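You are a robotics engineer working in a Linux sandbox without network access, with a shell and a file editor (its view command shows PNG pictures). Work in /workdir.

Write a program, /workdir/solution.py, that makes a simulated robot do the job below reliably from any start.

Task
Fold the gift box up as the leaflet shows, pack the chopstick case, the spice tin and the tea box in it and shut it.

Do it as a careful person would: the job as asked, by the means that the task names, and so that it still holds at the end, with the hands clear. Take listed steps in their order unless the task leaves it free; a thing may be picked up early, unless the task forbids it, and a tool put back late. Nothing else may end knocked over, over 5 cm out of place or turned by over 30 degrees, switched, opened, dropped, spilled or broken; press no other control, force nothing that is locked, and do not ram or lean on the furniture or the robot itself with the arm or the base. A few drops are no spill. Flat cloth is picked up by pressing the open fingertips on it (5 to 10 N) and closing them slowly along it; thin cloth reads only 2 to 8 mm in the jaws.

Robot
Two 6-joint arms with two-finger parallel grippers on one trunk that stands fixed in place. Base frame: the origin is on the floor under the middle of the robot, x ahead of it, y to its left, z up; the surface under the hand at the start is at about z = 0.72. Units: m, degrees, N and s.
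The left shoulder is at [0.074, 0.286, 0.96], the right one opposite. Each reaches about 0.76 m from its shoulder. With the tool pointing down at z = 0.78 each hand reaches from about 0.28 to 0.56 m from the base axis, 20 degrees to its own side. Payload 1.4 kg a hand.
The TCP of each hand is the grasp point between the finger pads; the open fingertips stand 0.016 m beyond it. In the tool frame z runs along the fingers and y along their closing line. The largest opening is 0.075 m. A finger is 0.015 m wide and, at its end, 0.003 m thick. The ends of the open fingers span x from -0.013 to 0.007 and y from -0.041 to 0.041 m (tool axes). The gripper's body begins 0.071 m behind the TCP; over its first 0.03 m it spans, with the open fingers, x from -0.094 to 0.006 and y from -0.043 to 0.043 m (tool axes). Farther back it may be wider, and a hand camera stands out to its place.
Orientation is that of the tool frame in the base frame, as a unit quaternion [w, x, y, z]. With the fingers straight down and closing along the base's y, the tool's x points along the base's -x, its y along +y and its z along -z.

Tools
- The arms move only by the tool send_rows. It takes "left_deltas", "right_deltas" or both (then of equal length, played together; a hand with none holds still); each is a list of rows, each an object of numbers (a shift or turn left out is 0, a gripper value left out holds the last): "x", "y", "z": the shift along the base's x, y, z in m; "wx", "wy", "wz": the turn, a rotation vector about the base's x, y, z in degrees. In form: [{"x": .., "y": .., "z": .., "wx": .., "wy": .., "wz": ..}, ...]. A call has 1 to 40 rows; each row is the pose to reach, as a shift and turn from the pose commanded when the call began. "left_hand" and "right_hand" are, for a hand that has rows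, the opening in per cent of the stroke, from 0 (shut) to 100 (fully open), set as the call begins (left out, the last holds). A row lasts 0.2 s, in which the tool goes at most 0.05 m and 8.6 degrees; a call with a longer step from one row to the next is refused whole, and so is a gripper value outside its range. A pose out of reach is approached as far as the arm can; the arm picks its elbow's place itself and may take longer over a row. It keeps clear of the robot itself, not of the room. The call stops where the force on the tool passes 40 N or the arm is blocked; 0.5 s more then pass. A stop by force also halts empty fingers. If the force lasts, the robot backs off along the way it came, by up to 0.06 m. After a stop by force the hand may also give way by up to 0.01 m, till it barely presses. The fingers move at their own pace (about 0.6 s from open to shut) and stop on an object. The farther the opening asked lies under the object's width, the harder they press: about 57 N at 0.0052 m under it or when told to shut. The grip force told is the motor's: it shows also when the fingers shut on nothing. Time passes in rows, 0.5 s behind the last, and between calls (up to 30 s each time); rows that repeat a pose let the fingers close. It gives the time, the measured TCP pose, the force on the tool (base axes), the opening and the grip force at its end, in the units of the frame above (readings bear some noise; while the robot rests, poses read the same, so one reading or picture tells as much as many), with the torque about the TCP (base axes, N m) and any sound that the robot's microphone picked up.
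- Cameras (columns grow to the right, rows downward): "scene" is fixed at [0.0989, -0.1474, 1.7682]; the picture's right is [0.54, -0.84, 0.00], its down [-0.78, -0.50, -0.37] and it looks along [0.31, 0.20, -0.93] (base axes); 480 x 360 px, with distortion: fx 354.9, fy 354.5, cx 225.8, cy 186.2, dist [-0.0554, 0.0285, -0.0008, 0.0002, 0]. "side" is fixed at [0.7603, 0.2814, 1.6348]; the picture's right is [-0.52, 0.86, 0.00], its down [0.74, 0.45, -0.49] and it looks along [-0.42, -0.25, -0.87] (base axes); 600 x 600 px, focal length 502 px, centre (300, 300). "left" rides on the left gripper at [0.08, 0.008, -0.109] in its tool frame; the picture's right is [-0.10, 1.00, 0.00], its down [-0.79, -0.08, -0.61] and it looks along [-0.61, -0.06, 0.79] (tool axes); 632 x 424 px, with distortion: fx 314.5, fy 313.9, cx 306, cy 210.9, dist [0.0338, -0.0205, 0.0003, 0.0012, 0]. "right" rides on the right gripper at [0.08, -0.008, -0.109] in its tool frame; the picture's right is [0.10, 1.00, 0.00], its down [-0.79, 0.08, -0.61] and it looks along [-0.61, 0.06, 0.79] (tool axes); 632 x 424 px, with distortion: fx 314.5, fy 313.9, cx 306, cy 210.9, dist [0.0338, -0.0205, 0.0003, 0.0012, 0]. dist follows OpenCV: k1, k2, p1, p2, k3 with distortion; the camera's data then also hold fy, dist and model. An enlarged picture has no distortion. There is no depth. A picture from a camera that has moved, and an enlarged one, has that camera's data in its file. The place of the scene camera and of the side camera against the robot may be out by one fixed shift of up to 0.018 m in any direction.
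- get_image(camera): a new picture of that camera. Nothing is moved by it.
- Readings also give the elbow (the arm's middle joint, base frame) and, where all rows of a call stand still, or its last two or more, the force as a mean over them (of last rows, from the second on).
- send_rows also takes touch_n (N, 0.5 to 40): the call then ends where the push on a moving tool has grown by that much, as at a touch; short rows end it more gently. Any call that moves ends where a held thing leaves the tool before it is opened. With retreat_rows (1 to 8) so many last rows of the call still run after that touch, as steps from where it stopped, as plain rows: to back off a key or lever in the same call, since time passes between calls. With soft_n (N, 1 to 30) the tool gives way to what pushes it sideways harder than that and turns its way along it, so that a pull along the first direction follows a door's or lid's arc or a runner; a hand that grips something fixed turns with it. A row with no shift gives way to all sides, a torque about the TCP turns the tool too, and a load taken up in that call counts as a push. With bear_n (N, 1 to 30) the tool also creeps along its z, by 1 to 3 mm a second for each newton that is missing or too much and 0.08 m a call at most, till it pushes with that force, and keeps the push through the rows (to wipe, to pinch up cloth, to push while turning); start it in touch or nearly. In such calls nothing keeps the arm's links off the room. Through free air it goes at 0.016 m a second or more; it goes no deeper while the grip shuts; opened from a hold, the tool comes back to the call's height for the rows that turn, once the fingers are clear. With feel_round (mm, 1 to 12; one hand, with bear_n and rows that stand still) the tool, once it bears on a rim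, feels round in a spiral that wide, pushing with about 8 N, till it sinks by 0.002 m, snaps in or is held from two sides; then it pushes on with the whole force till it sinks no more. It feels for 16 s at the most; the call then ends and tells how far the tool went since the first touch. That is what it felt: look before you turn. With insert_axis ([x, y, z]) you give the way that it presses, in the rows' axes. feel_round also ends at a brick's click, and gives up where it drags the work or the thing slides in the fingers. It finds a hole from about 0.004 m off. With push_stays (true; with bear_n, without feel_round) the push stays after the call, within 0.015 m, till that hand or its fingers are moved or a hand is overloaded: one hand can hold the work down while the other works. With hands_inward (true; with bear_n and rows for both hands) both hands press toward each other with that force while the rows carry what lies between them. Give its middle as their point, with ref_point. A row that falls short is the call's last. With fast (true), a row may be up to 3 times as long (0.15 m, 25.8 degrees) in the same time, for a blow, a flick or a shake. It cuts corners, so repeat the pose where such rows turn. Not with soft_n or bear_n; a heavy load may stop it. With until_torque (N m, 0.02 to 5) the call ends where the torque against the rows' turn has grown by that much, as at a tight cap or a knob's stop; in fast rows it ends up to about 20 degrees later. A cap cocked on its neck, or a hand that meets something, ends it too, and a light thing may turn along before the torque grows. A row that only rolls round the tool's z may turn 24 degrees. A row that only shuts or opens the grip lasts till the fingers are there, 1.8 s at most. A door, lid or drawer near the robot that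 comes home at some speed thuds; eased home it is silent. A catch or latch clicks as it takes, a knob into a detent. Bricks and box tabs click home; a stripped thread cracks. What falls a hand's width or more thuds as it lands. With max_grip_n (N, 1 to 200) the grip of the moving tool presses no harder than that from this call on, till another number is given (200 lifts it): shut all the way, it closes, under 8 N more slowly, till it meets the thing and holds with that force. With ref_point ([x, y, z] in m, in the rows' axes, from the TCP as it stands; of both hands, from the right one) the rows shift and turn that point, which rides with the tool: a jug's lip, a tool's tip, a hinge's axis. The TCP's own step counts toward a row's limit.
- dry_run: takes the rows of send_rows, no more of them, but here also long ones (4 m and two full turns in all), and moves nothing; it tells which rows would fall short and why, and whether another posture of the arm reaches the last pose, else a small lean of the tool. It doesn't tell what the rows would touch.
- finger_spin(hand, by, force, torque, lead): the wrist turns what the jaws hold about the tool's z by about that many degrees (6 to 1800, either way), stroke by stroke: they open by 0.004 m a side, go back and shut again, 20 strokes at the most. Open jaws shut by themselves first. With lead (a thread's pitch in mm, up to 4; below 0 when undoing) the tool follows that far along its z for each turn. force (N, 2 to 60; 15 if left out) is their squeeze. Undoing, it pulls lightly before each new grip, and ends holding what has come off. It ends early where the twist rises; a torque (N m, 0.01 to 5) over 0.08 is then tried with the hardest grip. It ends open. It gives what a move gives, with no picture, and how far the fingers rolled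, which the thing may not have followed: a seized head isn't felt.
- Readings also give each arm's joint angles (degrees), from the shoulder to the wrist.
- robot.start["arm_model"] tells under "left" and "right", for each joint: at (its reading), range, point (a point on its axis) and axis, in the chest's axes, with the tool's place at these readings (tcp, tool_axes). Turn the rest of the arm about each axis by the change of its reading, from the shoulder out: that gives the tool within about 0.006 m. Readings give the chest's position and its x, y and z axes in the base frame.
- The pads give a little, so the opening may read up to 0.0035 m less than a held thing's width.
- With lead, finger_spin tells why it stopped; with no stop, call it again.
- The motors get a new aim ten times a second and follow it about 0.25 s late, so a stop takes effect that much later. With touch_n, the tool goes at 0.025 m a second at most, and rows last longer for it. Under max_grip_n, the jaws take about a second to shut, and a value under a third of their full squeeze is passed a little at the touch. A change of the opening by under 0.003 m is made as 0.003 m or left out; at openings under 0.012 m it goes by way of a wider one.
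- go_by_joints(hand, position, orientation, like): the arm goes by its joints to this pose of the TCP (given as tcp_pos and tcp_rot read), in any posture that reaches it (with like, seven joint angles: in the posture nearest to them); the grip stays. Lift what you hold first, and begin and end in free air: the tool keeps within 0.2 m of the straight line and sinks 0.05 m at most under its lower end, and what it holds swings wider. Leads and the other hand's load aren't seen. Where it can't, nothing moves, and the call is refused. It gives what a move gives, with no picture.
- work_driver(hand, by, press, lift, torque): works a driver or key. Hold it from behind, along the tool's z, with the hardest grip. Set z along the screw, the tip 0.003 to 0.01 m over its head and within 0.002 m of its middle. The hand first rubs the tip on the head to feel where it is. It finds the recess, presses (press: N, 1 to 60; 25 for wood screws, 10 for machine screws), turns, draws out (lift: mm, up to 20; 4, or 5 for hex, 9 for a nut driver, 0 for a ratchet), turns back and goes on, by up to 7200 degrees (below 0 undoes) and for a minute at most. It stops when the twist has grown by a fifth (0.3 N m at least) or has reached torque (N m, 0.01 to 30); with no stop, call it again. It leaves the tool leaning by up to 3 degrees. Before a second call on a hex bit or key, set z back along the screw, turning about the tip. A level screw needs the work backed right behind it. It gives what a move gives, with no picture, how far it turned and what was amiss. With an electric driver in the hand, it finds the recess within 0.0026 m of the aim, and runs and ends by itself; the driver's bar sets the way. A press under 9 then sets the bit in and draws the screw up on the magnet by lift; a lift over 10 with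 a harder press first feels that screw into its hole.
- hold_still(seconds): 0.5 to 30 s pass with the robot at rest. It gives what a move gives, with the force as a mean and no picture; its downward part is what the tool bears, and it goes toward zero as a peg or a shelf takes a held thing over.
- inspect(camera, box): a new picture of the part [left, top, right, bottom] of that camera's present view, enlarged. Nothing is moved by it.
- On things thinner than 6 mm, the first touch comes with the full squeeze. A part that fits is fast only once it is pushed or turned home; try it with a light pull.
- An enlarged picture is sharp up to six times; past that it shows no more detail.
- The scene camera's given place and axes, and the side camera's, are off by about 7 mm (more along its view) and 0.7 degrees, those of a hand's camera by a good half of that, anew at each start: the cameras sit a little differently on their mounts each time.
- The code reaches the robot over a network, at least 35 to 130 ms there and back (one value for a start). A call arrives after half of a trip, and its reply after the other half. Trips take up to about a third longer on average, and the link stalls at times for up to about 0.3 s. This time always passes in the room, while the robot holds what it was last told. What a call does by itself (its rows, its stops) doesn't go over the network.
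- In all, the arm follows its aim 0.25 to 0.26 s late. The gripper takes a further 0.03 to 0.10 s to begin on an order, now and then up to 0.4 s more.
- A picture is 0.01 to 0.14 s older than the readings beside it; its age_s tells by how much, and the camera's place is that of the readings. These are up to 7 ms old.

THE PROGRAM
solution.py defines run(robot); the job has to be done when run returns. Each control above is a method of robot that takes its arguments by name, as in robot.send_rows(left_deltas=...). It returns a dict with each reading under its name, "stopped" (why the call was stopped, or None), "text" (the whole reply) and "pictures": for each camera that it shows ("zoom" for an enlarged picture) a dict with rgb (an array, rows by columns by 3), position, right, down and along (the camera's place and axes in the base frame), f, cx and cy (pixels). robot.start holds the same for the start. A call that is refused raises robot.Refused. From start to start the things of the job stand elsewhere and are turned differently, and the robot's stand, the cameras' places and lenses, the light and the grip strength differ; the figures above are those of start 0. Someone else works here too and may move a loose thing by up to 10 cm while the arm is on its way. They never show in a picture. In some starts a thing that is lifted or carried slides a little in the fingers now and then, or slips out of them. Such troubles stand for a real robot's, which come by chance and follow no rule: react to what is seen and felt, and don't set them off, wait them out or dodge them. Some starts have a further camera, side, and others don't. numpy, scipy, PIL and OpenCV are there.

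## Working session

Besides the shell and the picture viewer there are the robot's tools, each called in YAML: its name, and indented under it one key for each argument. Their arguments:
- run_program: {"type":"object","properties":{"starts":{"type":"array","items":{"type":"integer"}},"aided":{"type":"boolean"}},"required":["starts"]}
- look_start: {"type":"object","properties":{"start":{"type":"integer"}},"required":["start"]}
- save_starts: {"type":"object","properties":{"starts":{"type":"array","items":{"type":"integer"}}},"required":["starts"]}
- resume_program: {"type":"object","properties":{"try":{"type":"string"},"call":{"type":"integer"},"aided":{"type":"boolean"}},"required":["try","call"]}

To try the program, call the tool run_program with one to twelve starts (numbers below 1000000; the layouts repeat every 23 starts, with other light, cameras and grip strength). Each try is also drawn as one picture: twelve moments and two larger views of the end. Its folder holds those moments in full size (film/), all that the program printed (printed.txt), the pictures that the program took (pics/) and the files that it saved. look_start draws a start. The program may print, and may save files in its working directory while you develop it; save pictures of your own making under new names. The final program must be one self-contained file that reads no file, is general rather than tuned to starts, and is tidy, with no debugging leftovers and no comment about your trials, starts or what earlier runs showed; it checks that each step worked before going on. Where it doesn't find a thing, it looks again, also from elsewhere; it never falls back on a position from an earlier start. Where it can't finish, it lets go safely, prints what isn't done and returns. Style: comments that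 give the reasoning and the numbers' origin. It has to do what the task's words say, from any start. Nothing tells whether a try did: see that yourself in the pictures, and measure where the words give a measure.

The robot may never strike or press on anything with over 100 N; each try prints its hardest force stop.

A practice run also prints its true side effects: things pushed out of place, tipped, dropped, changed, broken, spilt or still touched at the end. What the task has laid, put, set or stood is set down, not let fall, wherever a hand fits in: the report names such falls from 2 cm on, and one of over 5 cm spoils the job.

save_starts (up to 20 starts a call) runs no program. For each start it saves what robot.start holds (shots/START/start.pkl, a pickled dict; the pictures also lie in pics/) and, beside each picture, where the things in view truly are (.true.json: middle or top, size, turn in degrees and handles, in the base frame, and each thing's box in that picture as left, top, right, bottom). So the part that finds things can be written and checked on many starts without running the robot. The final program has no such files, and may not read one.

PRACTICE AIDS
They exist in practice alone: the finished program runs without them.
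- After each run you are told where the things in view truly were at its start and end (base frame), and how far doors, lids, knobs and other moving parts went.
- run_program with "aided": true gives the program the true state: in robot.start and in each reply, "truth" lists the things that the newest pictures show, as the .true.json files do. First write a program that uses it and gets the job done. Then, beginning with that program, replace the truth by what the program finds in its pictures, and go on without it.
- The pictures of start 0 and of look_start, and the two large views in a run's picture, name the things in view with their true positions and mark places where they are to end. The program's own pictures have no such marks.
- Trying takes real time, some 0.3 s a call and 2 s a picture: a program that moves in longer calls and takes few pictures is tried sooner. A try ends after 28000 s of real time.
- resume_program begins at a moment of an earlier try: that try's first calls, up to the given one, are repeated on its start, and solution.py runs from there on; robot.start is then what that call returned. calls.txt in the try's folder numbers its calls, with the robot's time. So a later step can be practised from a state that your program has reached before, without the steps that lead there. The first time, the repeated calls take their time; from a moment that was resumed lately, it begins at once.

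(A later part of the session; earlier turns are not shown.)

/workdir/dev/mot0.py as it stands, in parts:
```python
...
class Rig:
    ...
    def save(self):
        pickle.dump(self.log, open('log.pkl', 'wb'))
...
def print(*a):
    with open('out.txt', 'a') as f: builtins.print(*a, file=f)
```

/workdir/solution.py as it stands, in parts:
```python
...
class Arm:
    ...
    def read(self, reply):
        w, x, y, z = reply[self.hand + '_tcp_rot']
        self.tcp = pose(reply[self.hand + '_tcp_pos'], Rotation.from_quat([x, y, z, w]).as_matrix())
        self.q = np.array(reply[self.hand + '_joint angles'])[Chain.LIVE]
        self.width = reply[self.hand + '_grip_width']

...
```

run_program:
  starts: [3013,3017,3021,3022,3023,3024,3025,3026,3030,3031,3032,3034]

```text
start 3013: the program ran to its end; ended at 1184 s after 528 calls; force stops 0; side effects: none; picture: runs/130_start3013/film.png
truly, at the start (base frame, m): gift box middle [0.45, -0.078, 0.721], turned 14.0 degrees; chopstick case middle [0.241, 0.301, 0.728], turned 122.0 degrees; gift box inside top [0.449, -0.075, 0.722], turned 14.0 degrees; spice tin middle [0.323, -0.272, 0.729], turned -18.0 degrees; tea box middle [0.417, -0.412, 0.729], turned -19.0 degrees; gift box left lid wing middle [0.306, 0.066, 0.721], turned to 0.0 degrees (shut 90.0, open 0.0); gift box lid middle [0.409, 0.09, 0.721], turned to -0.0 degrees (shut 90.0, open 0.0); gift box left back ear middle [0.32, -0.022, 0.721], turned to 0.0 degrees (shut 90.0, open 0.0); gift box left front ear middle [0.36, -0.188, 0.721], turned to -0.0 degrees (shut 90.0, open 0.0); gift box back wall middle [0.429, 0.006, 0.721], turned to -0.0 degrees (shut 90.0, open 0.0); gift box tuck flap middle [0.389, 0.17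, 0.721], turned to -0.0 degrees (shut 90.0, open 0.0); gift box left inner wall middle [0.267, -0.123, 0.721], turned to 0.0 degrees (shut 90.0, open 0.0); gift box left wall top middle [0.299, -0.115, 0.721], turned to 0.0 degrees (shut 90.0, open 0.0); gift box left outer wall middle [0.331, -0.107, 0.721], turned to -0.0 degrees (shut 90.0, open 0.0); gift box right lid wing middle [0.512, 0.116, 0.721], turned to 0.0 degrees (shut 90.0, open 0.0); gift box front wall middle [0.471, -0.163, 0.721], turned to 0.0 degrees (shut 90.0, open 0.0)
truly, at the end (base frame, m): gift box middle [0.405, -0.01, 0.721], turned -88.0 degrees; chopstick case middle [0.411, -0.01, 0.748], turned 92.0 degrees; gift box inside top [0.409, -0.01, 0.722], turned -88.0 degrees; spice tin middle [0.405, 0.022, 0.731], turned 1.0 degrees; tea box middle [0.408, -0.04, 0.731], turned 1.0 degrees
truly, parts that move: gift box left lid wing turns from 90 (shut) to 0 (open) degrees: 0 at the start, 0 to 167.5 on the way, 92.9 at the end; gift box lid turns from 90 (shut) to 0 (open) degrees: -0 at the start, -22.8 to 91.5 on the way, 91.5 at the end; gift box left back ear turns from 90 (shut) to 0 (open) degrees: 0 at the start, -3.8 to 152.6 on the way, 89.5 at the end; gift box left front ear turns from 90 (shut) to 0 (open) degrees: -0 at the start, -20.6 to 167.5 on the way, 89.5 at the end; gift box back wall turns from 90 (shut) to 0 (open) degrees: -0 at the start, -0 to 140.8 on the way, 90.7 at the end; gift box tuck flap turns from 90 (shut) to 0 (open) degrees: -0 at the start, -0 to 123.7 on the way, 88.1 at the end; gift box left inner wall turns from 90 (shut) to 0 (open) degrees: 0 at the start, 0 to 102.1 on the way, 92.9 at the end; gift box left wall top turns from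 90 (shut) to 0 (open) degrees: 0 at the start, 0 to 103.7 on the way, 87.2 at the end
The box is folded, packed and shut.

start 3017: the program ran to its end; ended at 1320 s after 574 calls; force stops 0; side effects: none; picture: runs/130_start3017/film.png
truly, at the start (base frame, m): gift box middle [0.332, 0.069, 0.721], turned -90.0 degrees; chopstick case middle [0.431, 0.337, 0.728], turned 170.0 degrees; gift box inside top [0.336, 0.069, 0.722], turned -90.0 degrees; spice tin middle [0.288, -0.252, 0.729], turned 9.0 degrees; tea box middle [0.471, -0.228, 0.729], turned 17.0 degrees; gift box left outer wall middle [0.333, 0.191, 0.721], turned to -0.0 degrees (shut 90.0, open 0.0); gift box left wall top middle [0.333, 0.224, 0.721], turned to 0.0 degrees (shut 90.0, open 0.0); gift box left back ear middle [0.418, 0.182, 0.721], turned to 0.0 degrees (shut 90.0, open 0.0); gift box left inner wall middle [0.333, 0.257, 0.721], turned to 0.0 degrees (shut 90.0, open 0.0); gift box left front ear middle [0.247, 0.182, 0.721], turned to -0.0 degrees (shut 90.0, open 0.0); gift box back wall middle [0.419, 0.068, 0.721], turned to -0.0 degrees (shut 90.0, open 0.0); gift box front wall middle [0.246, 0.069, 0.721], turned to 0.0 degrees (shut 90.0, open 0.0); gift box left lid wing middle [0.507, 0.174, 0.721], turned to 0.0 degrees (shut 90.0, open 0.0); gift box lid middle [0.505, 0.068, 0.721], turned to -0.0 degrees (shut 90.0, open 0.0); gift box right front ear middle [0.247, -0.044, 0.721], turned to -0.0 degrees (shut 90.0, open 0.0); gift box right outer wall middle [0.332, -0.053, 0.721], turned to -0.0 degrees (shut 90.0, open 0.0)
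truly, at the end (base frame, m): gift box middle [0.418, 0.004, 0.721], turned -91.0 degrees; chopstick case middle [0.424, 0.007, 0.748], turned 89.0 degrees; gift box inside top [0.422, 0.004, 0.722], turned -91.0 degrees; spice tin middle [0.42, 0.033, 0.731], turned -1.0 degrees; tea box middle [0.417, -0.03, 0.731], turned 2.0 degrees
truly, parts that move: gift box left outer wall turns from 90 (shut) to 0 (open) degrees: -0 at the start, -0 to 90.4 on the way, 89.6 at the end; gift box left wall top turns from 90 (shut) to 0 (open) degrees: 0 at the start, -0.1 to 103.8 on the way, 88.6 at the end; gift box left back ear turns from 90 (shut) to 0 (open) degrees: 0 at the start, -5.3 to 154.2 on the way, 89.5 at the end; gift box left inner wall turns from 90 (shut) to 0 (open) degrees: 0 at the start, 0 to 105.2 on the way, 91.5 at the end; gift box left front ear turns from 90 (shut) to 0 (open) degrees: -0 at the start, -16.7 to 166.3 on the way, 89.5 at the end; gift box back wall turns from 90 (shut) to 0 (open) degrees: -0 at the start, -0 to 141.9 on the way, 90.7 at the end; gift box front wall turns from 90 (shut) to 0 (open) degrees: 0 at the start, 0 to 148.2 on the way, 89.4 at the end; gift box left lid wing turns from 90 (shut) to 0 (open) degrees: 0 at the start, -1.9 to 166.8 on the way, 91.8 at the end
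The box is folded, packed and shut.

start 3021: the program ran to its end; ended at 1300 s after 543 calls; force stops 0; side effects: none; picture: runs/130_start3021/film.png
truly, at the start (base frame, m): gift box middle [0.478, 0.076, 0.721], turned -72.0 degrees; chopstick case middle [0.542, 0.48, 0.728], turned -37.0 degrees; gift box inside top [0.482, 0.078, 0.722], turned -72.0 degrees; spice tin middle [0.408, -0.256, 0.729], turned -64.0 degrees; tea box middle [0.666, -0.179, 0.729], turned 104.0 degrees; gift box left front ear middle [0.363, 0.159, 0.721], turned to -0.0 degrees (shut 90.0, open 0.0); gift box left outer wall middle [0.441, 0.193, 0.721], turned to -0.0 degrees (shut 90.0, open 0.0); gift box left wall top middle [0.431, 0.225, 0.721], turned to 0.0 degrees (shut 90.0, open 0.0); gift box left inner wall middle [0.421, 0.256, 0.721], turned to 0.0 degrees (shut 90.0, open 0.0); gift box front wall middle [0.395, 0.05, 0.721], turned to 0.0 degrees (shut 90.0, open 0.0); gift box left back ear middle [0.525, 0.21, 0.721], turned to 0.0 degrees (shut 90.0, open 0.0); gift box back wall middle [0.561, 0.103, 0.721], turned to -0.0 degrees (shut 90.0, open 0.0); gift box right front ear middle [0.431, -0.057, 0.721], turned to -0.0 degrees (shut 90.0, open 0.0); gift box right outer wall middle [0.515, -0.04, 0.721], turned to -0.0 degrees (shut 90.0, open 0.0); gift box left lid wing middle [0.612, 0.23, 0.721], turned to 0.0 degrees (shut 90.0, open 0.0); gift box lid middle [0.643, 0.129, 0.721], turned to -0.0 degrees (shut 90.0, open 0.0)
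truly, at the end (base frame, m): gift box middle [0.415, -0.005, 0.721], turned -94.0 degrees; chopstick case middle [0.423, -0.006, 0.748], turned -94.0 degrees; gift box inside top [0.419, -0.005, 0.722], turned -94.0 degrees; spice tin middle [0.426, 0.025, 0.731], turned -4.0 degrees; tea box middle [0.422, -0.037, 0.731], turned 177.0 degrees; gift box right wall top middle [0.409, -0.094, 0.783], turned to 88.0 degrees (shut 90.0, open 0.0)
truly, parts that move: gift box left front ear turns from 90 (shut) to 0 (open) degrees: -0 at the start, -22.9 to 167.9 on the way, 89.5 at the end; gift box left outer wall turns from 90 (shut) to 0 (open) degrees: -0 at the start, -0.1 to 90.4 on the way, 89.6 at the end; gift box left wall top turns from 90 (shut) to 0 (open) degrees: 0 at the start, 0 to 103.5 on the way, 88.9 at the end; gift box left inner wall turns from 90 (shut) to 0 (open) degrees: 0 at the start, 0 to 108.7 on the way, 91.3 at the end; gift box front wall turns from 90 (shut) to 0 (open) degrees: 0 at the start, 0 to 150.4 on the way, 89.4 at the end; gift box left back ear turns from 90 (shut) to 0 (open) degrees: 0 at the start, -3.9 to 152.9 on the way, 89.5 at the end; gift box back wall turns from 90 (shut) to 0 (open) degrees: -0 at the start, -0.1 to 140.8 on the way, 90.7 at the end; gift box right front ear turns from 90 (shut) to 0 (open) degrees: -0 at the start, -22.9 to 167.3 on the way, 89.5 at the end
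The box is folded, packed and shut.

start 3022: the program ran to its end; ended at 1180 s after 531 calls; force stops 0; side effects: none; picture: runs/130_start3022/film.png
truly, at the start (base frame, m): gift box middle [0.379, 0.047, 0.721], turned -126.0 degrees; chopstick case middle [0.343, 0.406, 0.728], turned 27.0 degrees; gift box inside top [0.382, 0.045, 0.722], turned -126.0 degrees; spice tin middle [0.344, -0.327, 0.729], turned -81.0 degrees; tea box middle [0.45, -0.306, 0.729], turned 100.0 degrees; gift box front wall middle [0.309, 0.098, 0.721], turned to 0.0 degrees (shut 90.0, open 0.0); gift box left front ear middle [0.377, 0.189, 0.721], turned to -0.0 degrees (shut 90.0, open 0.0); gift box right inner wall middle [0.268, -0.105, 0.721], turned to 0.0 degrees (shut 90.0, open 0.0); gift box right wall top middle [0.288, -0.078, 0.721], turned to 0.0 degrees (shut 90.0, open 0.0); gift box left outer wall middle [0.451, 0.146, 0.721], turned to -0.0 degrees (shut 90.0, open 0.0); gift box right outer wall middle [0.307, -0.052, 0.721], turned to -0.0 degrees (shut 90.0, open 0.0); gift box right front ear middle [0.243, 0.006, 0.721], turned to -0.0 degrees (shut 90.0, open 0.0); gift box left wall top middle [0.471, 0.173, 0.721], turned to 0.0 degrees (shut 90.0, open 0.0); gift box right back ear middle [0.381, -0.095, 0.721], turned to 0.0 degrees (shut 90.0, open 0.0); gift box left inner wall middle [0.49, 0.199, 0.721], turned to 0.0 degrees (shut 90.0, open 0.0); gift box back wall middle [0.449, -0.004, 0.721], turned to -0.0 degrees (shut 90.0, open 0.0)
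truly, at the end (base frame, m): gift box middle [0.414, -0.008, 0.721], turned -90.0 degrees; gift box inside top [0.418, -0.008, 0.722], turned -90.0 degrees; spice tin middle [0.43, 0.021, 0.731], turned -168.0 degrees; tea box middle [0.42, -0.038, 0.731], turned -179.0 degrees
truly, parts that move: gift box front wall turns from 90 (shut) to 0 (open) degrees: 0 at the start, 0 to 148 on the way, 89.4 at the end; gift box left front ear turns from 90 (shut) to 0 (open) degrees: -0 at the start, -14.6 to 168 on the way, 89.5 at the end; gift box right inner wall turns from 90 (shut) to 0 (open) degrees: 0 at the start, 0 to 105.9 on the way, 91.8 at the end; gift box right wall top turns from 90 (shut) to 0 (open) degrees: 0 at the start, 0 to 103.9 on the way, 88.2 at the end; gift box left outer wall turns from 90 (shut) to 0 (open) degrees: -0 at the start, -0 to 90.4 on the way, 89.6 at the end; gift box right outer wall turns from 90 (shut) to 0 (open) degrees: -0 at the start, -0 to 90.4 on the way, 89.6 at the end; gift box right front ear turns from 90 (shut) to 0 (open) degrees: -0 at the start, -14.6 to 166.4 on the way, 89.5 at the end; gift box left wall top turns from 90 (shut) to 0 (open) degrees: 0 at the start, 0 to 103.8 on the way, 89.3 at the end
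edges: the spice tin has been moved
The box is folded, packed and shut.

start 3023: the program ran to its end; ended at 1309 s after 591 calls; force stops 0; side effects: none; picture: runs/130_start3023/film.png
truly, at the start (base frame, m): gift box middle [0.474, -0.096, 0.721], turned 132.0 degrees; chopstick case middle [0.57, 0.223, 0.728], turned 109.0 degrees; gift box inside top [0.471, -0.098, 0.722], turned 132.0 degrees; spice tin middle [0.398, -0.384, 0.729], turned -124.0 degrees; tea box middle [0.522, -0.33, 0.729], turned -179.0 degrees; gift box right inner wall middle [0.347, 0.043, 0.721], turned to 0.0 degrees (shut 90.0, open 0.0); gift box right wall top middle [0.369, 0.019, 0.721], turned to 0.0 degrees (shut 90.0, open 0.0); gift box right outer wall middle [0.391, -0.006, 0.721], turned to -0.0 degrees (shut 90.0, open 0.0); gift box right back ear middle [0.334, -0.07, 0.721], turned to 0.0 degrees (shut 90.0, open 0.0); gift box tuck flap middle [0.285, -0.268, 0.721], turned to -0.0 degrees (shut 90.0, open 0.0); gift box lid middle [0.346, -0.212, 0.721], turned to -0.0 degrees (shut 90.0, open 0.0); gift box right lid wing middle [0.274, -0.135, 0.721], turned to 0.0 degrees (shut 90.0, open 0.0); gift box left lid wing middle [0.417, -0.291, 0.721], turned to 0.0 degrees (shut 90.0, open 0.0); gift box right front ear middle [0.46, 0.046, 0.721], turned to -0.0 degrees (shut 90.0, open 0.0); gift box back wall middle [0.41, -0.154, 0.721], turned to -0.0 degrees (shut 90.0, open 0.0); gift box left back ear middle [0.487, -0.237, 0.721], turned to 0.0 degrees (shut 90.0, open 0.0)
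truly, at the end (base frame, m): gift box middle [0.418, -0.005, 0.721], turned -93.0 degrees; chopstick case middle [0.423, -0.006, 0.748], turned 87.0 degrees; gift box inside top [0.422, -0.005, 0.722], turned -93.0 degrees; spice tin middle [0.42, 0.026, 0.731], turned 177.0 degrees; tea box middle [0.417, -0.037, 0.731], turned 177.0 degrees
truly, parts that move: gift box right inner wall turns from 90 (shut) to 0 (open) degrees: 0 at the start, -0.1 to 108.8 on the way, 91.9 at the end; gift box right wall top turns from 90 (shut) to 0 (open) degrees: 0 at the start, -0.1 to 103.7 on the way, 88.1 at the end; gift box right outer wall turns from 90 (shut) to 0 (open) degrees: -0 at the start, -0 to 90.4 on the way, 89.6 at the end; gift box right back ear turns from 90 (shut) to 0 (open) degrees: 0 at the start, -6.4 to 164 on the way, 89.5 at the end; gift box tuck flap turns from 90 (shut) to 0 (open) degrees: -0 at the start, -0 to 123.4 on the way, 88.1 at the end; gift box lid turns from 90 (shut) to 0 (open) degrees: -0 at the start, -26.4 to 91.5 on the way, 91.5 at the end; gift box right lid wing turns from 90 (shut) to 0 (open) degrees: 0 at the start, 0 to 172 on the way, 95.4 at the end; gift box left lid wing turns from 90 (shut) to 0 (open) degrees: 0 at the start, -4.7 to 166.3 on the way, 91.8 at the end
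pack: the tea box has been moved
The box is folded, packed and shut.

start 3024: the program ran to its end; ended at 1229 s after 560 calls; force stops 0; side effects: none; picture: runs/130_start3024/film.png
truly, at the start (base frame, m): gift box middle [0.335, -0.051, 0.721], turned -114.0 degrees; chopstick case middle [0.411, 0.206, 0.728], turned 32.0 degrees; gift box inside top [0.339, -0.053, 0.722], turned -114.0 degrees; spice tin middle [0.272, -0.389, 0.729], turned 155.0 degrees; tea box middle [0.513, -0.355, 0.729], turned -96.0 degrees; gift box front wall middle [0.256, -0.016, 0.721], turned to 0.0 degrees (shut 90.0, open 0.0); gift box left front ear middle [0.303, 0.087, 0.721], turned to -0.0 degrees (shut 90.0, open 0.0); gift box left outer wall middle [0.385, 0.06, 0.721], turned to -0.0 degrees (shut 90.0, open 0.0); gift box right inner wall middle [0.258, -0.223, 0.721], turned to 0.0 degrees (shut 90.0, open 0.0); gift box right wall top middle [0.272, -0.193, 0.721], turned to 0.0 degrees (shut 90.0, open 0.0); gift box right back ear middle [0.367, -0.19, 0.721], turned to 0.0 degrees (shut 90.0, open 0.0); gift box right outer wall middle [0.285, -0.163, 0.721], turned to -0.0 degrees (shut 90.0, open 0.0); gift box left wall top middle [0.398, 0.09, 0.721], turned to 0.0 degrees (shut 90.0, open 0.0); gift box right front ear middle [0.211, -0.12, 0.721], turned to -0.0 degrees (shut 90.0, open 0.0); gift box left inner wall middle [0.412, 0.12, 0.721], turned to 0.0 degrees (shut 90.0, open 0.0); gift box back wall middle [0.414, -0.087, 0.721], turned to -0.0 degrees (shut 90.0, open 0.0)
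truly, at the end (base frame, m): gift box middle [0.406, -0.003, 0.721], turned -89.0 degrees; chopstick case middle [0.416, 0.0, 0.748], turned -90.0 degrees; gift box inside top [0.41, -0.003, 0.722], turned -89.0 degrees; spice tin middle [0.412, 0.029, 0.731], turned -179.0 degrees; tea box middle [0.408, -0.032, 0.731], turned -179.0 degrees
truly, parts that move: gift box front wall turns from 90 (shut) to 0 (open) degrees: 0 at the start, 0 to 147.2 on the way, 89.4 at the end; gift box left front ear turns from 90 (shut) to 0 (open) degrees: -0 at the start, -13.1 to 166.2 on the way, 89.5 at the end; gift box left outer wall turns from 90 (shut) to 0 (open) degrees: -0 at the start, -0 to 90.4 on the way, 89.6 at the end; gift box right inner wall turns from 90 (shut) to 0 (open) degrees: 0 at the start, 0 to 108.1 on the way, 90.9 at the end; gift box right wall top turns from 90 (shut) to 0 (open) degrees: 0 at the start, 0 to 103.8 on the way, 89.2 at the end; gift box right back ear turns from 90 (shut) to 0 (open) degrees: 0 at the start, -6.3 to 158.9 on the way, 89.5 at the end; gift box right outer wall turns from 90 (shut) to 0 (open) degrees: -0 at the start, -0 to 90.4 on the way, 89.6 at the end; gift box left wall top turns from 90 (shut) to 0 (open) degrees: 0 at the start, 0 to 103.8 on the way, 88.9 at the end
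The box is folded, packed and shut.

start 3025: the program ran to its end; ended at 1220 s after 530 calls; force stops 0; side effects: none; picture: runs/130_start3025/film.png
truly, at the start (base frame, m): gift box middle [0.37, -0.077, 0.721], turned -56.0 degrees; chopstick case middle [0.542, 0.229, 0.728], turned 83.0 degrees; gift box inside top [0.374, -0.075, 0.722], turned -56.0 degrees; spice tin middle [0.322, -0.391, 0.729], turned -104.0 degrees; tea box middle [0.43, -0.335, 0.729], turned -4.0 degrees; gift box left wall top middle [0.283, 0.052, 0.721], turned to 0.0 degrees (shut 90.0, open 0.0); gift box left inner wall middle [0.265, 0.079, 0.721], turned to 0.0 degrees (shut 90.0, open 0.0); gift box left outer wall middle [0.302, 0.024, 0.721], turned to -0.0 degrees (shut 90.0, open 0.0); gift box right front ear middle [0.363, -0.219, 0.721], turned to -0.0 degrees (shut 90.0, open 0.0); gift box left front ear middle [0.236, -0.031, 0.721], turned to -0.0 degrees (shut 90.0, open 0.0); gift box left back ear middle [0.377, 0.065, 0.721], turned to 0.0 degrees (shut 90.0, open 0.0); gift box right outer wall middle [0.439, -0.178, 0.721], turned to -0.0 degrees (shut 90.0, open 0.0); gift box right wall top middle [0.457, -0.206, 0.721], turned to 0.0 degrees (shut 90.0, open 0.0); gift box right inner wall middle [0.476, -0.233, 0.721], turned to 0.0 degrees (shut 90.0, open 0.0); gift box front wall middle [0.299, -0.126, 0.721], turned to 0.0 degrees (shut 90.0, open 0.0); gift box left lid wing middle [0.455, 0.108, 0.721], turned to 0.0 degrees (shut 90.0, open 0.0)
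truly, at the end (base frame, m): gift box middle [0.419, 0.005, 0.721], turned -88.0 degrees; chopstick case middle [0.425, 0.008, 0.748], turned -88.0 degrees; gift box inside top [0.423, 0.005, 0.722], turned -88.0 degrees; tea box middle [0.42, -0.027, 0.731], turned 1.0 degrees
truly, parts that move: gift box left wall top turns from 90 (shut) to 0 (open) degrees: 0 at the start, 0 to 103.7 on the way, 88.4 at the end; gift box left inner wall turns from 90 (shut) to 0 (open) degrees: 0 at the start, 0 to 107.9 on the way, 91.7 at the end; gift box left outer wall turns from 90 (shut) to 0 (open) degrees: -0 at the start, -0 to 90.4 on the way, 89.6 at the end; gift box right front ear turns from 90 (shut) to 0 (open) degrees: -0 at the start, -16.8 to 167.5 on the way, 89.5 at the end; gift box left front ear turns from 90 (shut) to 0 (open) degrees: -0 at the start, -16.8 to 168.1 on the way, 89.5 at the end; gift box left back ear turns from 90 (shut) to 0 (open) degrees: 0 at the start, -2.7 to 159.6 on the way, 89.5 at the end; gift box right outer wall turns from 90 (shut) to 0 (open) degrees: -0 at the start, -0.1 to 90.4 on the way, 89.6 at the end; gift box right wall top turns from 90 (shut) to 0 (open) degrees: 0 at the start, 0 to 103.4 on the way, 87.8 at the end
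The box is folded, packed and shut.

start 3026: the program ran to its end; ended at 1233 s after 546 calls; force stops 0; side effects: none; picture: runs/130_start3026/film.png
truly, at the start (base frame, m): gift box middle [0.473, 0.07, 0.721], turned 106.0 degrees; chopstick case middle [0.357, 0.334, 0.728], turned -50.0 degrees; gift box inside top [0.469, 0.069, 0.722], turned 106.0 degrees; spice tin middle [0.283, -0.224, 0.729], turned -137.0 degrees; tea box middle [0.487, -0.273, 0.729], turned -11.0 degrees; gift box right back ear middle [0.359, 0.155, 0.721], turned to 0.0 degrees (shut 90.0, open 0.0); gift box right wall top middle [0.429, 0.219, 0.721], turned to 0.0 degrees (shut 90.0, open 0.0); gift box right outer wall middle [0.439, 0.187, 0.721], turned to -0.0 degrees (shut 90.0, open 0.0); gift box right lid wing middle [0.276, 0.123, 0.721], turned to 0.0 degrees (shut 90.0, open 0.0); gift box right inner wall middle [0.42, 0.251, 0.721], turned to 0.0 degrees (shut 90.0, open 0.0); gift box back wall middle [0.389, 0.046, 0.721], turned to -0.0 degrees (shut 90.0, open 0.0); gift box lid middle [0.307, 0.022, 0.721], turned to -0.0 degrees (shut 90.0, open 0.0); gift box right front ear middle [0.523, 0.203, 0.721], turned to -0.0 degrees (shut 90.0, open 0.0); gift box left lid wing middle [0.335, -0.08, 0.721], turned to 0.0 degrees (shut 90.0, open 0.0); gift box tuck flap middle [0.227, -0.001, 0.721], turned to -0.0 degrees (shut 90.0, open 0.0); gift box front wall middle [0.556, 0.095, 0.721], turned to 0.0 degrees (shut 90.0, open 0.0)
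truly, at the end (base frame, m): gift box middle [0.414, -0.006, 0.721], turned -91.0 degrees; chopstick case middle [0.425, -0.005, 0.748], turned -90.0 degrees; spice tin middle [0.423, 0.025, 0.731], turned 179.0 degrees; tea box middle [0.42, -0.037, 0.731], turned -1.0 degrees
truly, parts that move: gift box right back ear turns from 90 (shut) to 0 (open) degrees: 0 at the start, -1.9 to 155 on the way, 89.5 at the end; gift box right wall top turns from 90 (shut) to 0 (open) degrees: 0 at the start, 0 to 103.5 on the way, 91.4 at the end; gift box right outer wall turns from 90 (shut) to 0 (open) degrees: -0 at the start, -0.4 to 90.4 on the way, 89.6 at the end; gift box right lid wing turns from 90 (shut) to 0 (open) degrees: 0 at the start, 0 to 167.4 on the way, 92.9 at the end; gift box right inner wall turns from 90 (shut) to 0 (open) degrees: 0 at the start, 0 to 108.1 on the way, 88.6 at the end; gift box back wall turns from 90 (shut) to 0 (open) degrees: -0 at the start, -0 to 138.9 on the way, 90.7 at the end; gift box lid turns from 90 (shut) to 0 (open) degrees: -0 at the start, -20.1 to 91.5 on the way, 91.5 at the end; gift box right front ear turns from 90 (shut) to 0 (open) degrees: -0 at the start, -12.6 to 169.4 on the way, 89.5 at the end
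The box is folded, packed and shut.

start 3030: the program ran to its end; ended at 1398 s after 627 calls; force stops 0; side effects: none; picture: runs/130_start3030/film.png
truly, at the start (base frame, m): gift box middle [0.356, -0.08, 0.721], turned -104.0 degrees; chopstick case middle [0.443, 0.253, 0.728], turned 35.0 degrees; gift box inside top [0.36, -0.081, 0.722], turned -104.0 degrees; spice tin middle [0.333, -0.368, 0.729], turned 173.0 degrees; tea box middle [0.506, -0.264, 0.731], turned 145.0 degrees; gift box right wall top middle [0.319, -0.231, 0.721], turned to 0.0 degrees (shut 90.0, open 0.0); gift box right outer wall middle [0.327, -0.198, 0.721], turned to 0.0 degrees (shut 90.0, open 0.0); gift box right inner wall middle [0.311, -0.263, 0.721], turned to 0.0 degrees (shut 90.0, open 0.0); gift box left front ear middle [0.301, 0.05, 0.721], turned to -0.0 degrees (shut 90.0, open 0.0); gift box right back ear middle [0.412, -0.21, 0.721], turned to 0.0 degrees (shut 90.0, open 0.0); gift box right front ear middle [0.246, -0.169, 0.721], turned to -0.0 degrees (shut 90.0, open 0.0); gift box left outer wall middle [0.386, 0.039, 0.721], turned to -0.0 degrees (shut 90.0, open 0.0); gift box front wall middle [0.272, -0.059, 0.721], turned to 0.0 degrees (shut 90.0, open 0.0); gift box left wall top middle [0.394, 0.071, 0.721], turned to 0.0 degrees (shut 90.0, open 0.0); gift box left inner wall middle [0.402, 0.103, 0.721], turned to 0.0 degrees (shut 90.0, open 0.0); gift box back wall middle [0.441, -0.101, 0.721], turned to -0.0 degrees (shut 90.0, open 0.0)
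truly, at the end (base frame, m): gift box middle [0.418, -0.001, 0.721], turned -92.0 degrees; chopstick case middle [0.428, 0.002, 0.748], turned -93.0 degrees; gift box inside top [0.422, -0.001, 0.722], turned -92.0 degrees; tea box middle [0.418, -0.035, 0.731], turned 179.0 degrees
truly, parts that move: gift box right wall top turns from 90 (shut) to 0 (open) degrees: 0 at the start, 0 to 102 on the way, 87.8 at the end; gift box right outer wall turns from 90 (shut) to 0 (open) degrees: 0 at the start, 0 to 90.4 on the way, 89.6 at the end; gift box right inner wall turns from 90 (shut) to 0 (open) degrees: 0 at the start, 0 to 108.7 on the way, 92.2 at the end; gift box left front ear turns from 90 (shut) to 0 (open) degrees: -0 at the start, -9.9 to 167.2 on the way, 89.5 at the end; gift box right back ear turns from 90 (shut) to 0 (open) degrees: 0 at the start, -1 to 156.1 on the way, 89.5 at the end; gift box right front ear turns from 90 (shut) to 0 (open) degrees: -0 at the start, -9.9 to 166.9 on the way, 89.5 at the end; gift box left outer wall turns from 90 (shut) to 0 (open) degrees: -0 at the start, -0.1 to 90.4 on the way, 89.6 at the end; gift box front wall turns from 90 (shut) to 0 (open) degrees: 0 at the start, 0 to 145.7 on the way, 89.4 at the end
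ears: the right hand finds no free way
The box is folded, packed and shut.

start 3031: the program ran to its end; ended at 1301 s after 567 calls; force stops 0; side effects: none; picture: runs/130_start3031/film.png
truly, at the start (base frame, m): gift box middle [0.56, -0.128, 0.721], turned 73.0 degrees; chopstick case middle [0.484, 0.2, 0.728], turned -4.0 degrees; gift box inside top [0.556, -0.127, 0.722], turned 73.0 degrees; spice tin middle [0.41, -0.491, 0.729], turned 117.0 degrees; tea box middle [0.38, -0.299, 0.729], turned -9.0 degrees; gift box tuck flap middle [0.315, -0.054, 0.721], turned to -0.0 degrees (shut 90.0, open 0.0); gift box right lid wing middle [0.424, 0.024, 0.721], turned to 0.0 degrees (shut 90.0, open 0.0); gift box lid middle [0.394, -0.078, 0.721], turned to -0.0 degrees (shut 90.0, open 0.0); gift box left lid wing middle [0.362, -0.179, 0.721], turned to 0.0 degrees (shut 90.0, open 0.0); gift box left back ear middle [0.445, -0.211, 0.721], turned to 0.0 degrees (shut 90.0, open 0.0); gift box left inner wall middle [0.505, -0.308, 0.721], turned to 0.0 degrees (shut 90.0, open 0.0); gift box right back ear middle [0.511, 0.005, 0.721], turned to 0.0 degrees (shut 90.0, open 0.0); gift box left wall top middle [0.515, -0.276, 0.721], turned to 0.0 degrees (shut 90.0, open 0.0); gift box back wall middle [0.476, -0.103, 0.721], turned to -0.0 degrees (shut 90.0, open 0.0); gift box left outer wall middle [0.524, -0.245, 0.721], turned to -0.0 degrees (shut 90.0, open 0.0); gift box right outer wall middle [0.595, -0.011, 0.721], turned to -0.0 degrees (shut 90.0, open 0.0)
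truly, at the end (base frame, m): gift box middle [0.393, 0.0, 0.721], turned -87.0 degrees; chopstick case middle [0.419, 0.007, 0.748], turned -80.0 degrees; gift box inside top [0.397, 0.001, 0.722], turned -87.0 degrees; spice tin middle [0.395, 0.028, 0.731], turned -176.0 degrees; tea box middle [0.398, -0.029, 0.731], turned 11.0 degrees; gift box left wall top middle [0.388, 0.089, 0.783], turned to 88.9 degrees (shut 90.0, open 0.0); gift box left front ear middle [0.357, 0.087, 0.751], turned to 89.5 degrees (shut 90.0, open 0.0)
truly, parts that move: gift box tuck flap turns from 90 (shut) to 0 (open) degrees: -0 at the start, -0 to 119.4 on the way, 88.1 at the end; gift box right lid wing turns from 90 (shut) to 0 (open) degrees: 0 at the start, -5.6 to 166.6 on the way, 91.7 at the end; gift box lid turns from 90 (shut) to 0 (open) degrees: -0 at the start, -26.5 to 91.5 on the way, 91.5 at the end; gift box left lid wing turns from 90 (shut) to 0 (open) degrees: 0 at the start, 0 to 166.5 on the way, 93.3 at the end; gift box left back ear turns from 90 (shut) to 0 (open) degrees: 0 at the start, -6.4 to 157.1 on the way, 89.5 at the end; gift box left inner wall turns from 90 (shut) to 0 (open) degrees: 0 at the start, 0 to 105.3 on the way, 91.2 at the end; gift box right back ear turns from 90 (shut) to 0 (open) degrees: 0 at the start, -6.4 to 157.1 on the way, 89.5 at the end; gift box left wall top turns from 90 (shut) to 0 (open) degrees: 0 at the start, -0.1 to 104 on the way, 88.9 at the end
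The box is folded, packed and shut.

start 3032: the program ran to its end; ended at 1257 s after 541 calls; force stops 0; side effects: none; picture: runs/130_start3032/film.png
truly, at the start (base frame, m): gift box middle [0.493, 0.026, 0.721], turned 26.0 degrees; chopstick case middle [0.584, 0.291, 0.728], turned 78.0 degrees; gift box inside top [0.492, 0.029, 0.722], turned 26.0 degrees; spice tin middle [0.465, -0.256, 0.729], turned -12.0 degrees; tea box middle [0.563, -0.457, 0.729], turned -132.0 degrees; gift box left front ear middle [0.429, -0.1, 0.721], turned to -0.0 degrees (shut 90.0, open 0.0); gift box left inner wall middle [0.324, -0.056, 0.721], turned to -0.0 degrees (shut 90.0, open 0.0); gift box left wall top middle [0.353, -0.042, 0.721], turned to -0.0 degrees (shut 90.0, open 0.0); gift box tuck flap middle [0.382, 0.256, 0.721], turned to -0.0 degrees (shut 90.0, open 0.0); gift box left outer wall middle [0.383, -0.027, 0.721], turned to -0.0 degrees (shut 90.0, open 0.0); gift box front wall middle [0.531, -0.052, 0.721], turned to 0.0 degrees (shut 90.0, open 0.0); gift box right lid wing middle [0.513, 0.229, 0.721], turned to 0.0 degrees (shut 90.0, open 0.0); gift box lid middle [0.418, 0.181, 0.721], turned to -0.0 degrees (shut 90.0, open 0.0); gift box left back ear middle [0.354, 0.053, 0.721], turned to 0.0 degrees (shut 90.0, open 0.0); gift box right front ear middle [0.632, -0.002, 0.721], turned to -0.0 degrees (shut 90.0, open 0.0); gift box left lid wing middle [0.322, 0.137, 0.721], turned to 0.0 degrees (shut 90.0, open 0.0)
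truly, at the end (base frame, m): gift box middle [0.415, -0.001, 0.721], turned -90.0 degrees; chopstick case middle [0.421, 0.002, 0.748], turned -91.0 degrees; gift box inside top [0.419, -0.001, 0.722], turned -90.0 degrees; spice tin middle [0.419, 0.03, 0.731], turned -1.0 degrees; tea box middle [0.422, -0.031, 0.731], turned 180.0 degrees
truly, parts that move: gift box left front ear turns from 90 (shut) to 0 (open) degrees: -0 at the start, -18.6 to 167.3 on the way, 89.5 at the end; gift box left inner wall turns from 90 (shut) to 0 (open) degrees: -0 at the start, -0 to 107.8 on the way, 90.5 at the end; gift box left wall top turns from 90 (shut) to 0 (open) degrees: -0 at the start, -0 to 103.6 on the way, 89.6 at the end; gift box tuck flap turns from 90 (shut) to 0 (open) degrees: -0 at the start, -0 to 122.3 on the way, 88.1 at the end; gift box left outer wall turns from 90 (shut) to 0 (open) degrees: -0 at the start, -0.6 to 90.4 on the way, 89.6 at the end; gift box front wall turns from 90 (shut) to 0 (open) degrees: 0 at the start, -0.1 to 148.5 on the way, 89.4 at the end; gift box right lid wing turns from 90 (shut) to 0 (open) degrees: 0 at the start, -3.8 to 171.3 on the way, 94.9 at the end; gift box lid turns from 90 (shut) to 0 (open) degrees: -0 at the start, -21.9 to 91.5 on the way, 91.5 at the end
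The box is folded, packed and shut.

start 3034: the program ran to its end; ended at 1242 s after 546 calls; force stops 0; side effects: none; picture: runs/130_start3034/film.png
truly, at the start (base frame, m): gift box middle [0.54, 0.059, 0.721], turned 128.0 degrees; chopstick case middle [0.501, 0.291, 0.728], turned -93.0 degrees; gift box inside top [0.536, 0.057, 0.722], turned 128.0 degrees; spice tin middle [0.696, -0.336, 0.729], turned -138.0 degrees; tea box middle [0.465, -0.262, 0.729], turned 93.0 degrees; gift box right back ear middle [0.403, 0.097, 0.721], turned to 0.0 degrees (shut 90.0, open 0.0); gift box right lid wing middle [0.337, 0.037, 0.721], turned to 0.0 degrees (shut 90.0, open 0.0); gift box right inner wall middle [0.425, 0.208, 0.721], turned to 0.0 degrees (shut 90.0, open 0.0); gift box right wall top middle [0.445, 0.182, 0.721], turned to 0.0 degrees (shut 90.0, open 0.0); gift box tuck flap middle [0.337, -0.097, 0.721], turned to -0.0 degrees (shut 90.0, open 0.0); gift box right outer wall middle [0.465, 0.156, 0.721], turned to -0.0 degrees (shut 90.0, open 0.0); gift box lid middle [0.403, -0.046, 0.721], turned to -0.0 degrees (shut 90.0, open 0.0); gift box left lid wing middle [0.467, -0.131, 0.721], turned to 0.0 degrees (shut 90.0, open 0.0); gift box back wall middle [0.471, 0.006, 0.721], turned to -0.0 degrees (shut 90.0, open 0.0); gift box right front ear middle [0.538, 0.201, 0.721], turned to -0.0 degrees (shut 90.0, open 0.0); gift box left back ear middle [0.541, -0.082, 0.721], turned to 0.0 degrees (shut 90.0, open 0.0)
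truly, at the end (base frame, m): gift box middle [0.403, -0.003, 0.721], turned -86.0 degrees; chopstick case middle [0.407, 0.0, 0.748], turned 95.0 degrees; gift box inside top [0.407, -0.002, 0.722], turned -86.0 degrees; spice tin middle [0.402, 0.026, 0.731], turned -176.0 degrees; tea box middle [0.408, -0.035, 0.731], turned 5.0 degrees
truly, parts that move: gift box right back ear turns from 90 (shut) to 0 (open) degrees: 0 at the start, -4.7 to 157.9 on the way, 89.5 at the end; gift box right lid wing turns from 90 (shut) to 0 (open) degrees: 0 at the start, 0 to 168.1 on the way, 93.4 at the end; gift box right inner wall turns from 90 (shut) to 0 (open) degrees: 0 at the start, 0 to 107.3 on the way, 92.2 at the end; gift box right wall top turns from 90 (shut) to 0 (open) degrees: 0 at the start, 0 to 103.7 on the way, 87.9 at the end; gift box tuck flap turns from 90 (shut) to 0 (open) degrees: -0 at the start, -0 to 120.8 on the way, 88.1 at the end; gift box right outer wall turns from 90 (shut) to 0 (open) degrees: -0 at the start, -0 to 90.4 on the way, 89.6 at the end; gift box lid turns from 90 (shut) to 0 (open) degrees: -0 at the start, -24.7 to 91.5 on the way, 91.5 at the end; gift box left lid wing turns from 90 (shut) to 0 (open) degrees: 0 at the start, -5.2 to 164.1 on the way, 90.3 at the end
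The box is folded, packed and shut.
```

```bash
cd /workdir; cmp solution.py final_130.py && echo same; cat dev/ends.py; python3 dev/ends.py 130; src/p 130
```

```text
same
import sys,glob
from PIL import Image, ImageDraw
run=sys.argv[1]
ds=sorted(glob.glob(f'/workdir/runs/{run}_start*'))
W,H=400,268
im=Image.new('RGB',(W*4,H*((len(ds)+3)//4)))
for i,d in enumerate(ds):
    f=sorted(glob.glob(d+'/pics/*_'+(sys.argv[2] if len(sys.argv)>2 else 'right')+'.png'),key=lambda s:int(s.split('/')[-1].split('_')[0]))[-1]
    p=Image.open(f).convert('RGB');p.thumbnail((W,H));ImageDraw.Draw(p).text((4,4),d.split('start')[-1],fill='white');im.paste(p,(i%4*W,i//4*H))
im.save('/workdir/dev/t.png')
3013: The box is folded, packed and shut.|
3017: The box is folded, packed and shut.|
3021: The box is folded, packed and shut.|
3022: edges: the spice tin has been moved|The box is folded, packed and shut.|
3023: pack: the tea box has been moved|The box is folded, packed and shut.|
3024: The box is folded, packed and shut.|
3025: The box is folded, packed and shut.|
3026: The box is folded, packed and shut.|
3030: ears: the right hand finds no free way|The box is folded, packed and shut.|
3031: The box is folded, packed and shut.|
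3032: The box is folded, packed and shut.|
3034: The box is folded, packed and shut.|
```

View /workdir/dev/t.png

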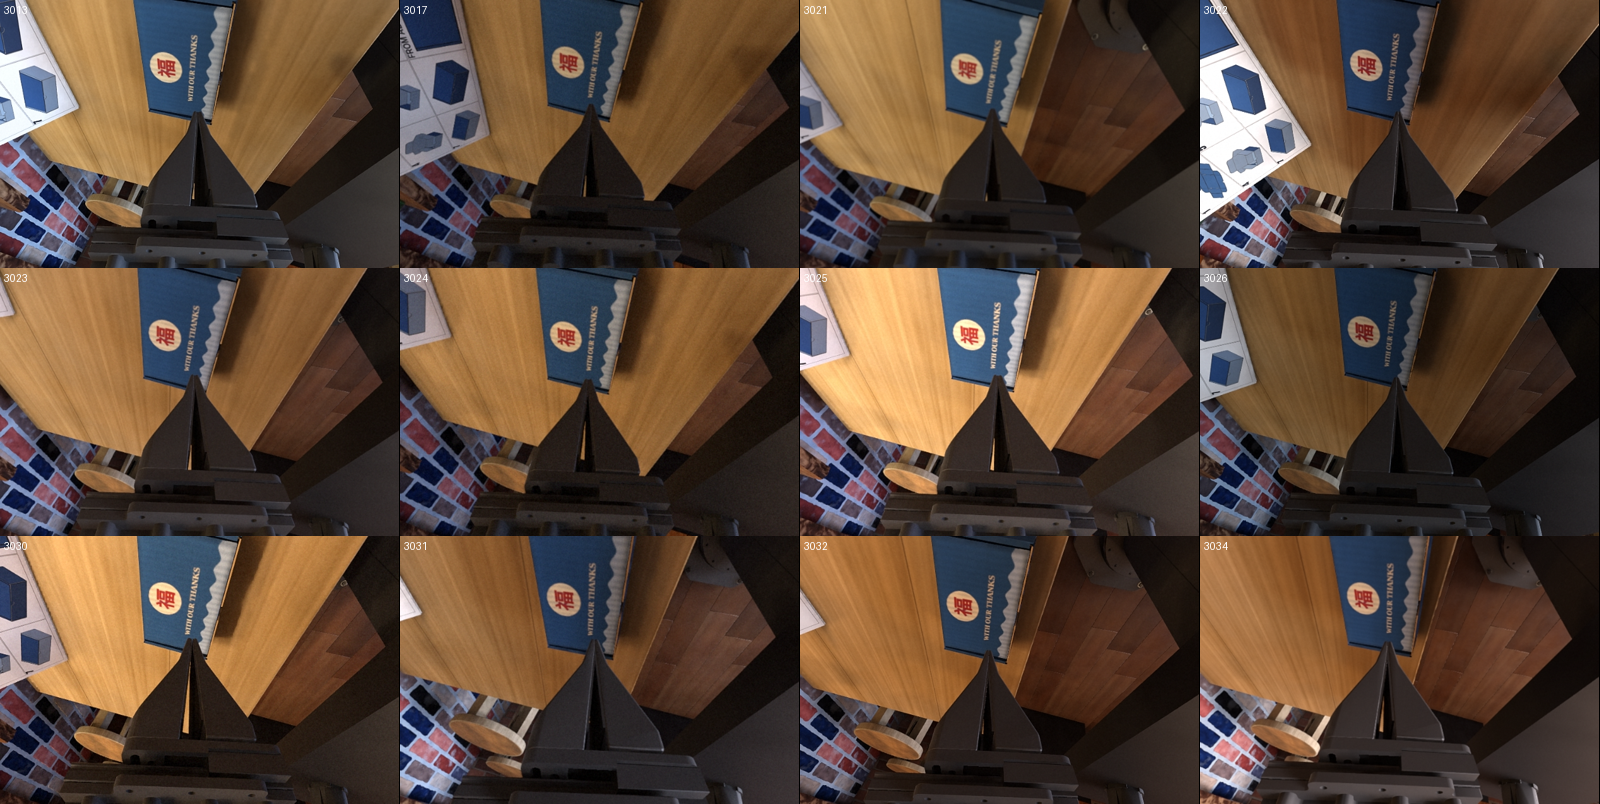

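```bash
cd /workdir && cat > /tmp/c.py <<'E'
import glob,numpy as np
from PIL import Image, ImageDraw
im=Image.new('RGB',(1500,700))
for i,s in enumerate((3022,3025,3030)):
    for j,cam in enumerate(('left','right')):
        f=sorted(glob.glob(f'/workdir/runs/130_start{s}/pics/*_{cam}.png'),key=lambda s:int(s.split('/')[-1].split('_')[0]))[-2]
        p=Image.open(f).convert('RGB').crop((120,0,520,280)).resize((500,350)); p=Image.fromarray((255*(np.array(p)/255)**.6).astype('u1'))
        ImageDraw.Draw(p).text((4,4),f'{s} {f.split("/")[-1]}',fill='white'); im.paste(p,(i*500,j*350))
im.save('/workdir/dev/t.png')
E
python3 /tmp/c.py
```

```text
(no output)
```

View /workdir/dev/t.png

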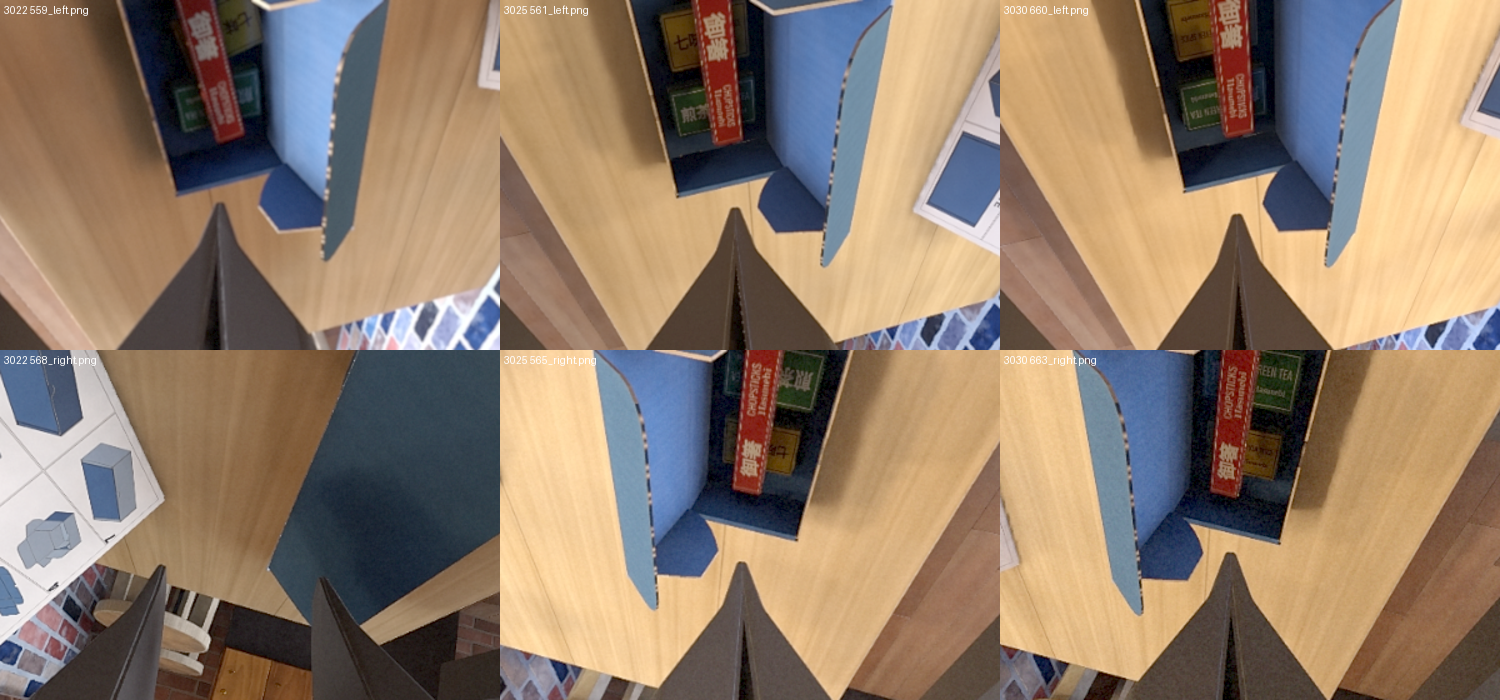

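```bash
cd /workdir && sed -n 1,45p solution.py; grep -nEi "open\(|pickle|truth|/workdir|\brun [0-9]|start [0-9]|trial|debug|TODO" solution.py; grep -n "print(" solution.py; python3 - <<'E'
import ast,re
s=open('/workdir/solution.py').read(); t=ast.parse(s)
names=[n.name for n in ast.walk(t) if isinstance(n,(ast.FunctionDef,ast.ClassDef))]+[(a.asname or a.name) for n in ast.walk(t) if isinstance(n,(ast.Import,ast.ImportFrom)) for a in n.names]
print('unused:',[n for n in names if len(re.findall(r'\b'+n+r'\b',s))<2])
E
```

```text
"""Fold the gift box, pack the chopstick case, the spice tin and the tea box in it, and shut it.

The leaflet's order is: front and back wall up, the four ears in, each side wall up and rolled over its ears till
its two tabs click, then the lid's wings and tuck flap, and the lid down. The items go in once the walls are locked.

Three things shape the program:
* The hands lie some mm and up to 6 degrees from where they are read, and the scene camera up to 18 mm. So the flat
  box, whose outline is known, serves as a target that brings both arms and the cameras into one frame.
* The joints are soft and the force readings are mostly friction. So a force is not felt for: it is set, by
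  commanding each joint beyond its place by torque over stiffness.
* A crease keeps only about half of its fold. So each panel is folded far past the angle at which it is to stand.

Units are m, degrees, N and s; numbers that go through mm() or Job.at() are mm. A pose is a 4 x 4 matrix. The box's
frame has its origin under the middle of its base, x along its length, y toward the lid and z up.
"""
import contextlib
import copy
import heapq
import itertools
import re

import cv2
import numpy as np
from scipy import ndimage
from scipy.optimize import least_squares
from scipy.spatial import ConvexHull, cKDTree
from scipy.spatial.transform import Rotation

rad, deg, norm = np.radians, np.degrees, np.linalg.norm
UP = np.array([0, 0, 1.])
TABLE = .72    # height of the table top, from the robot's description
STROKE = .075  # largest opening of the jaws, likewise


class Failed(Exception):
    """A step did not work."""


# ------------------------------------------------------------------------------------------------------------- geometry

def vec(*v):
    """A vector; coordinates that are left out are 0."""
    return np.array(v + (0,) * (3 - len(v)), float)


1891:                print(f'{step.__name__}: {reason}')
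1913:        print('Not done: ' + '; '.join(step[0] for step in steps) if steps else 'The box is folded, packed and shut.')
unused: ['run']
```

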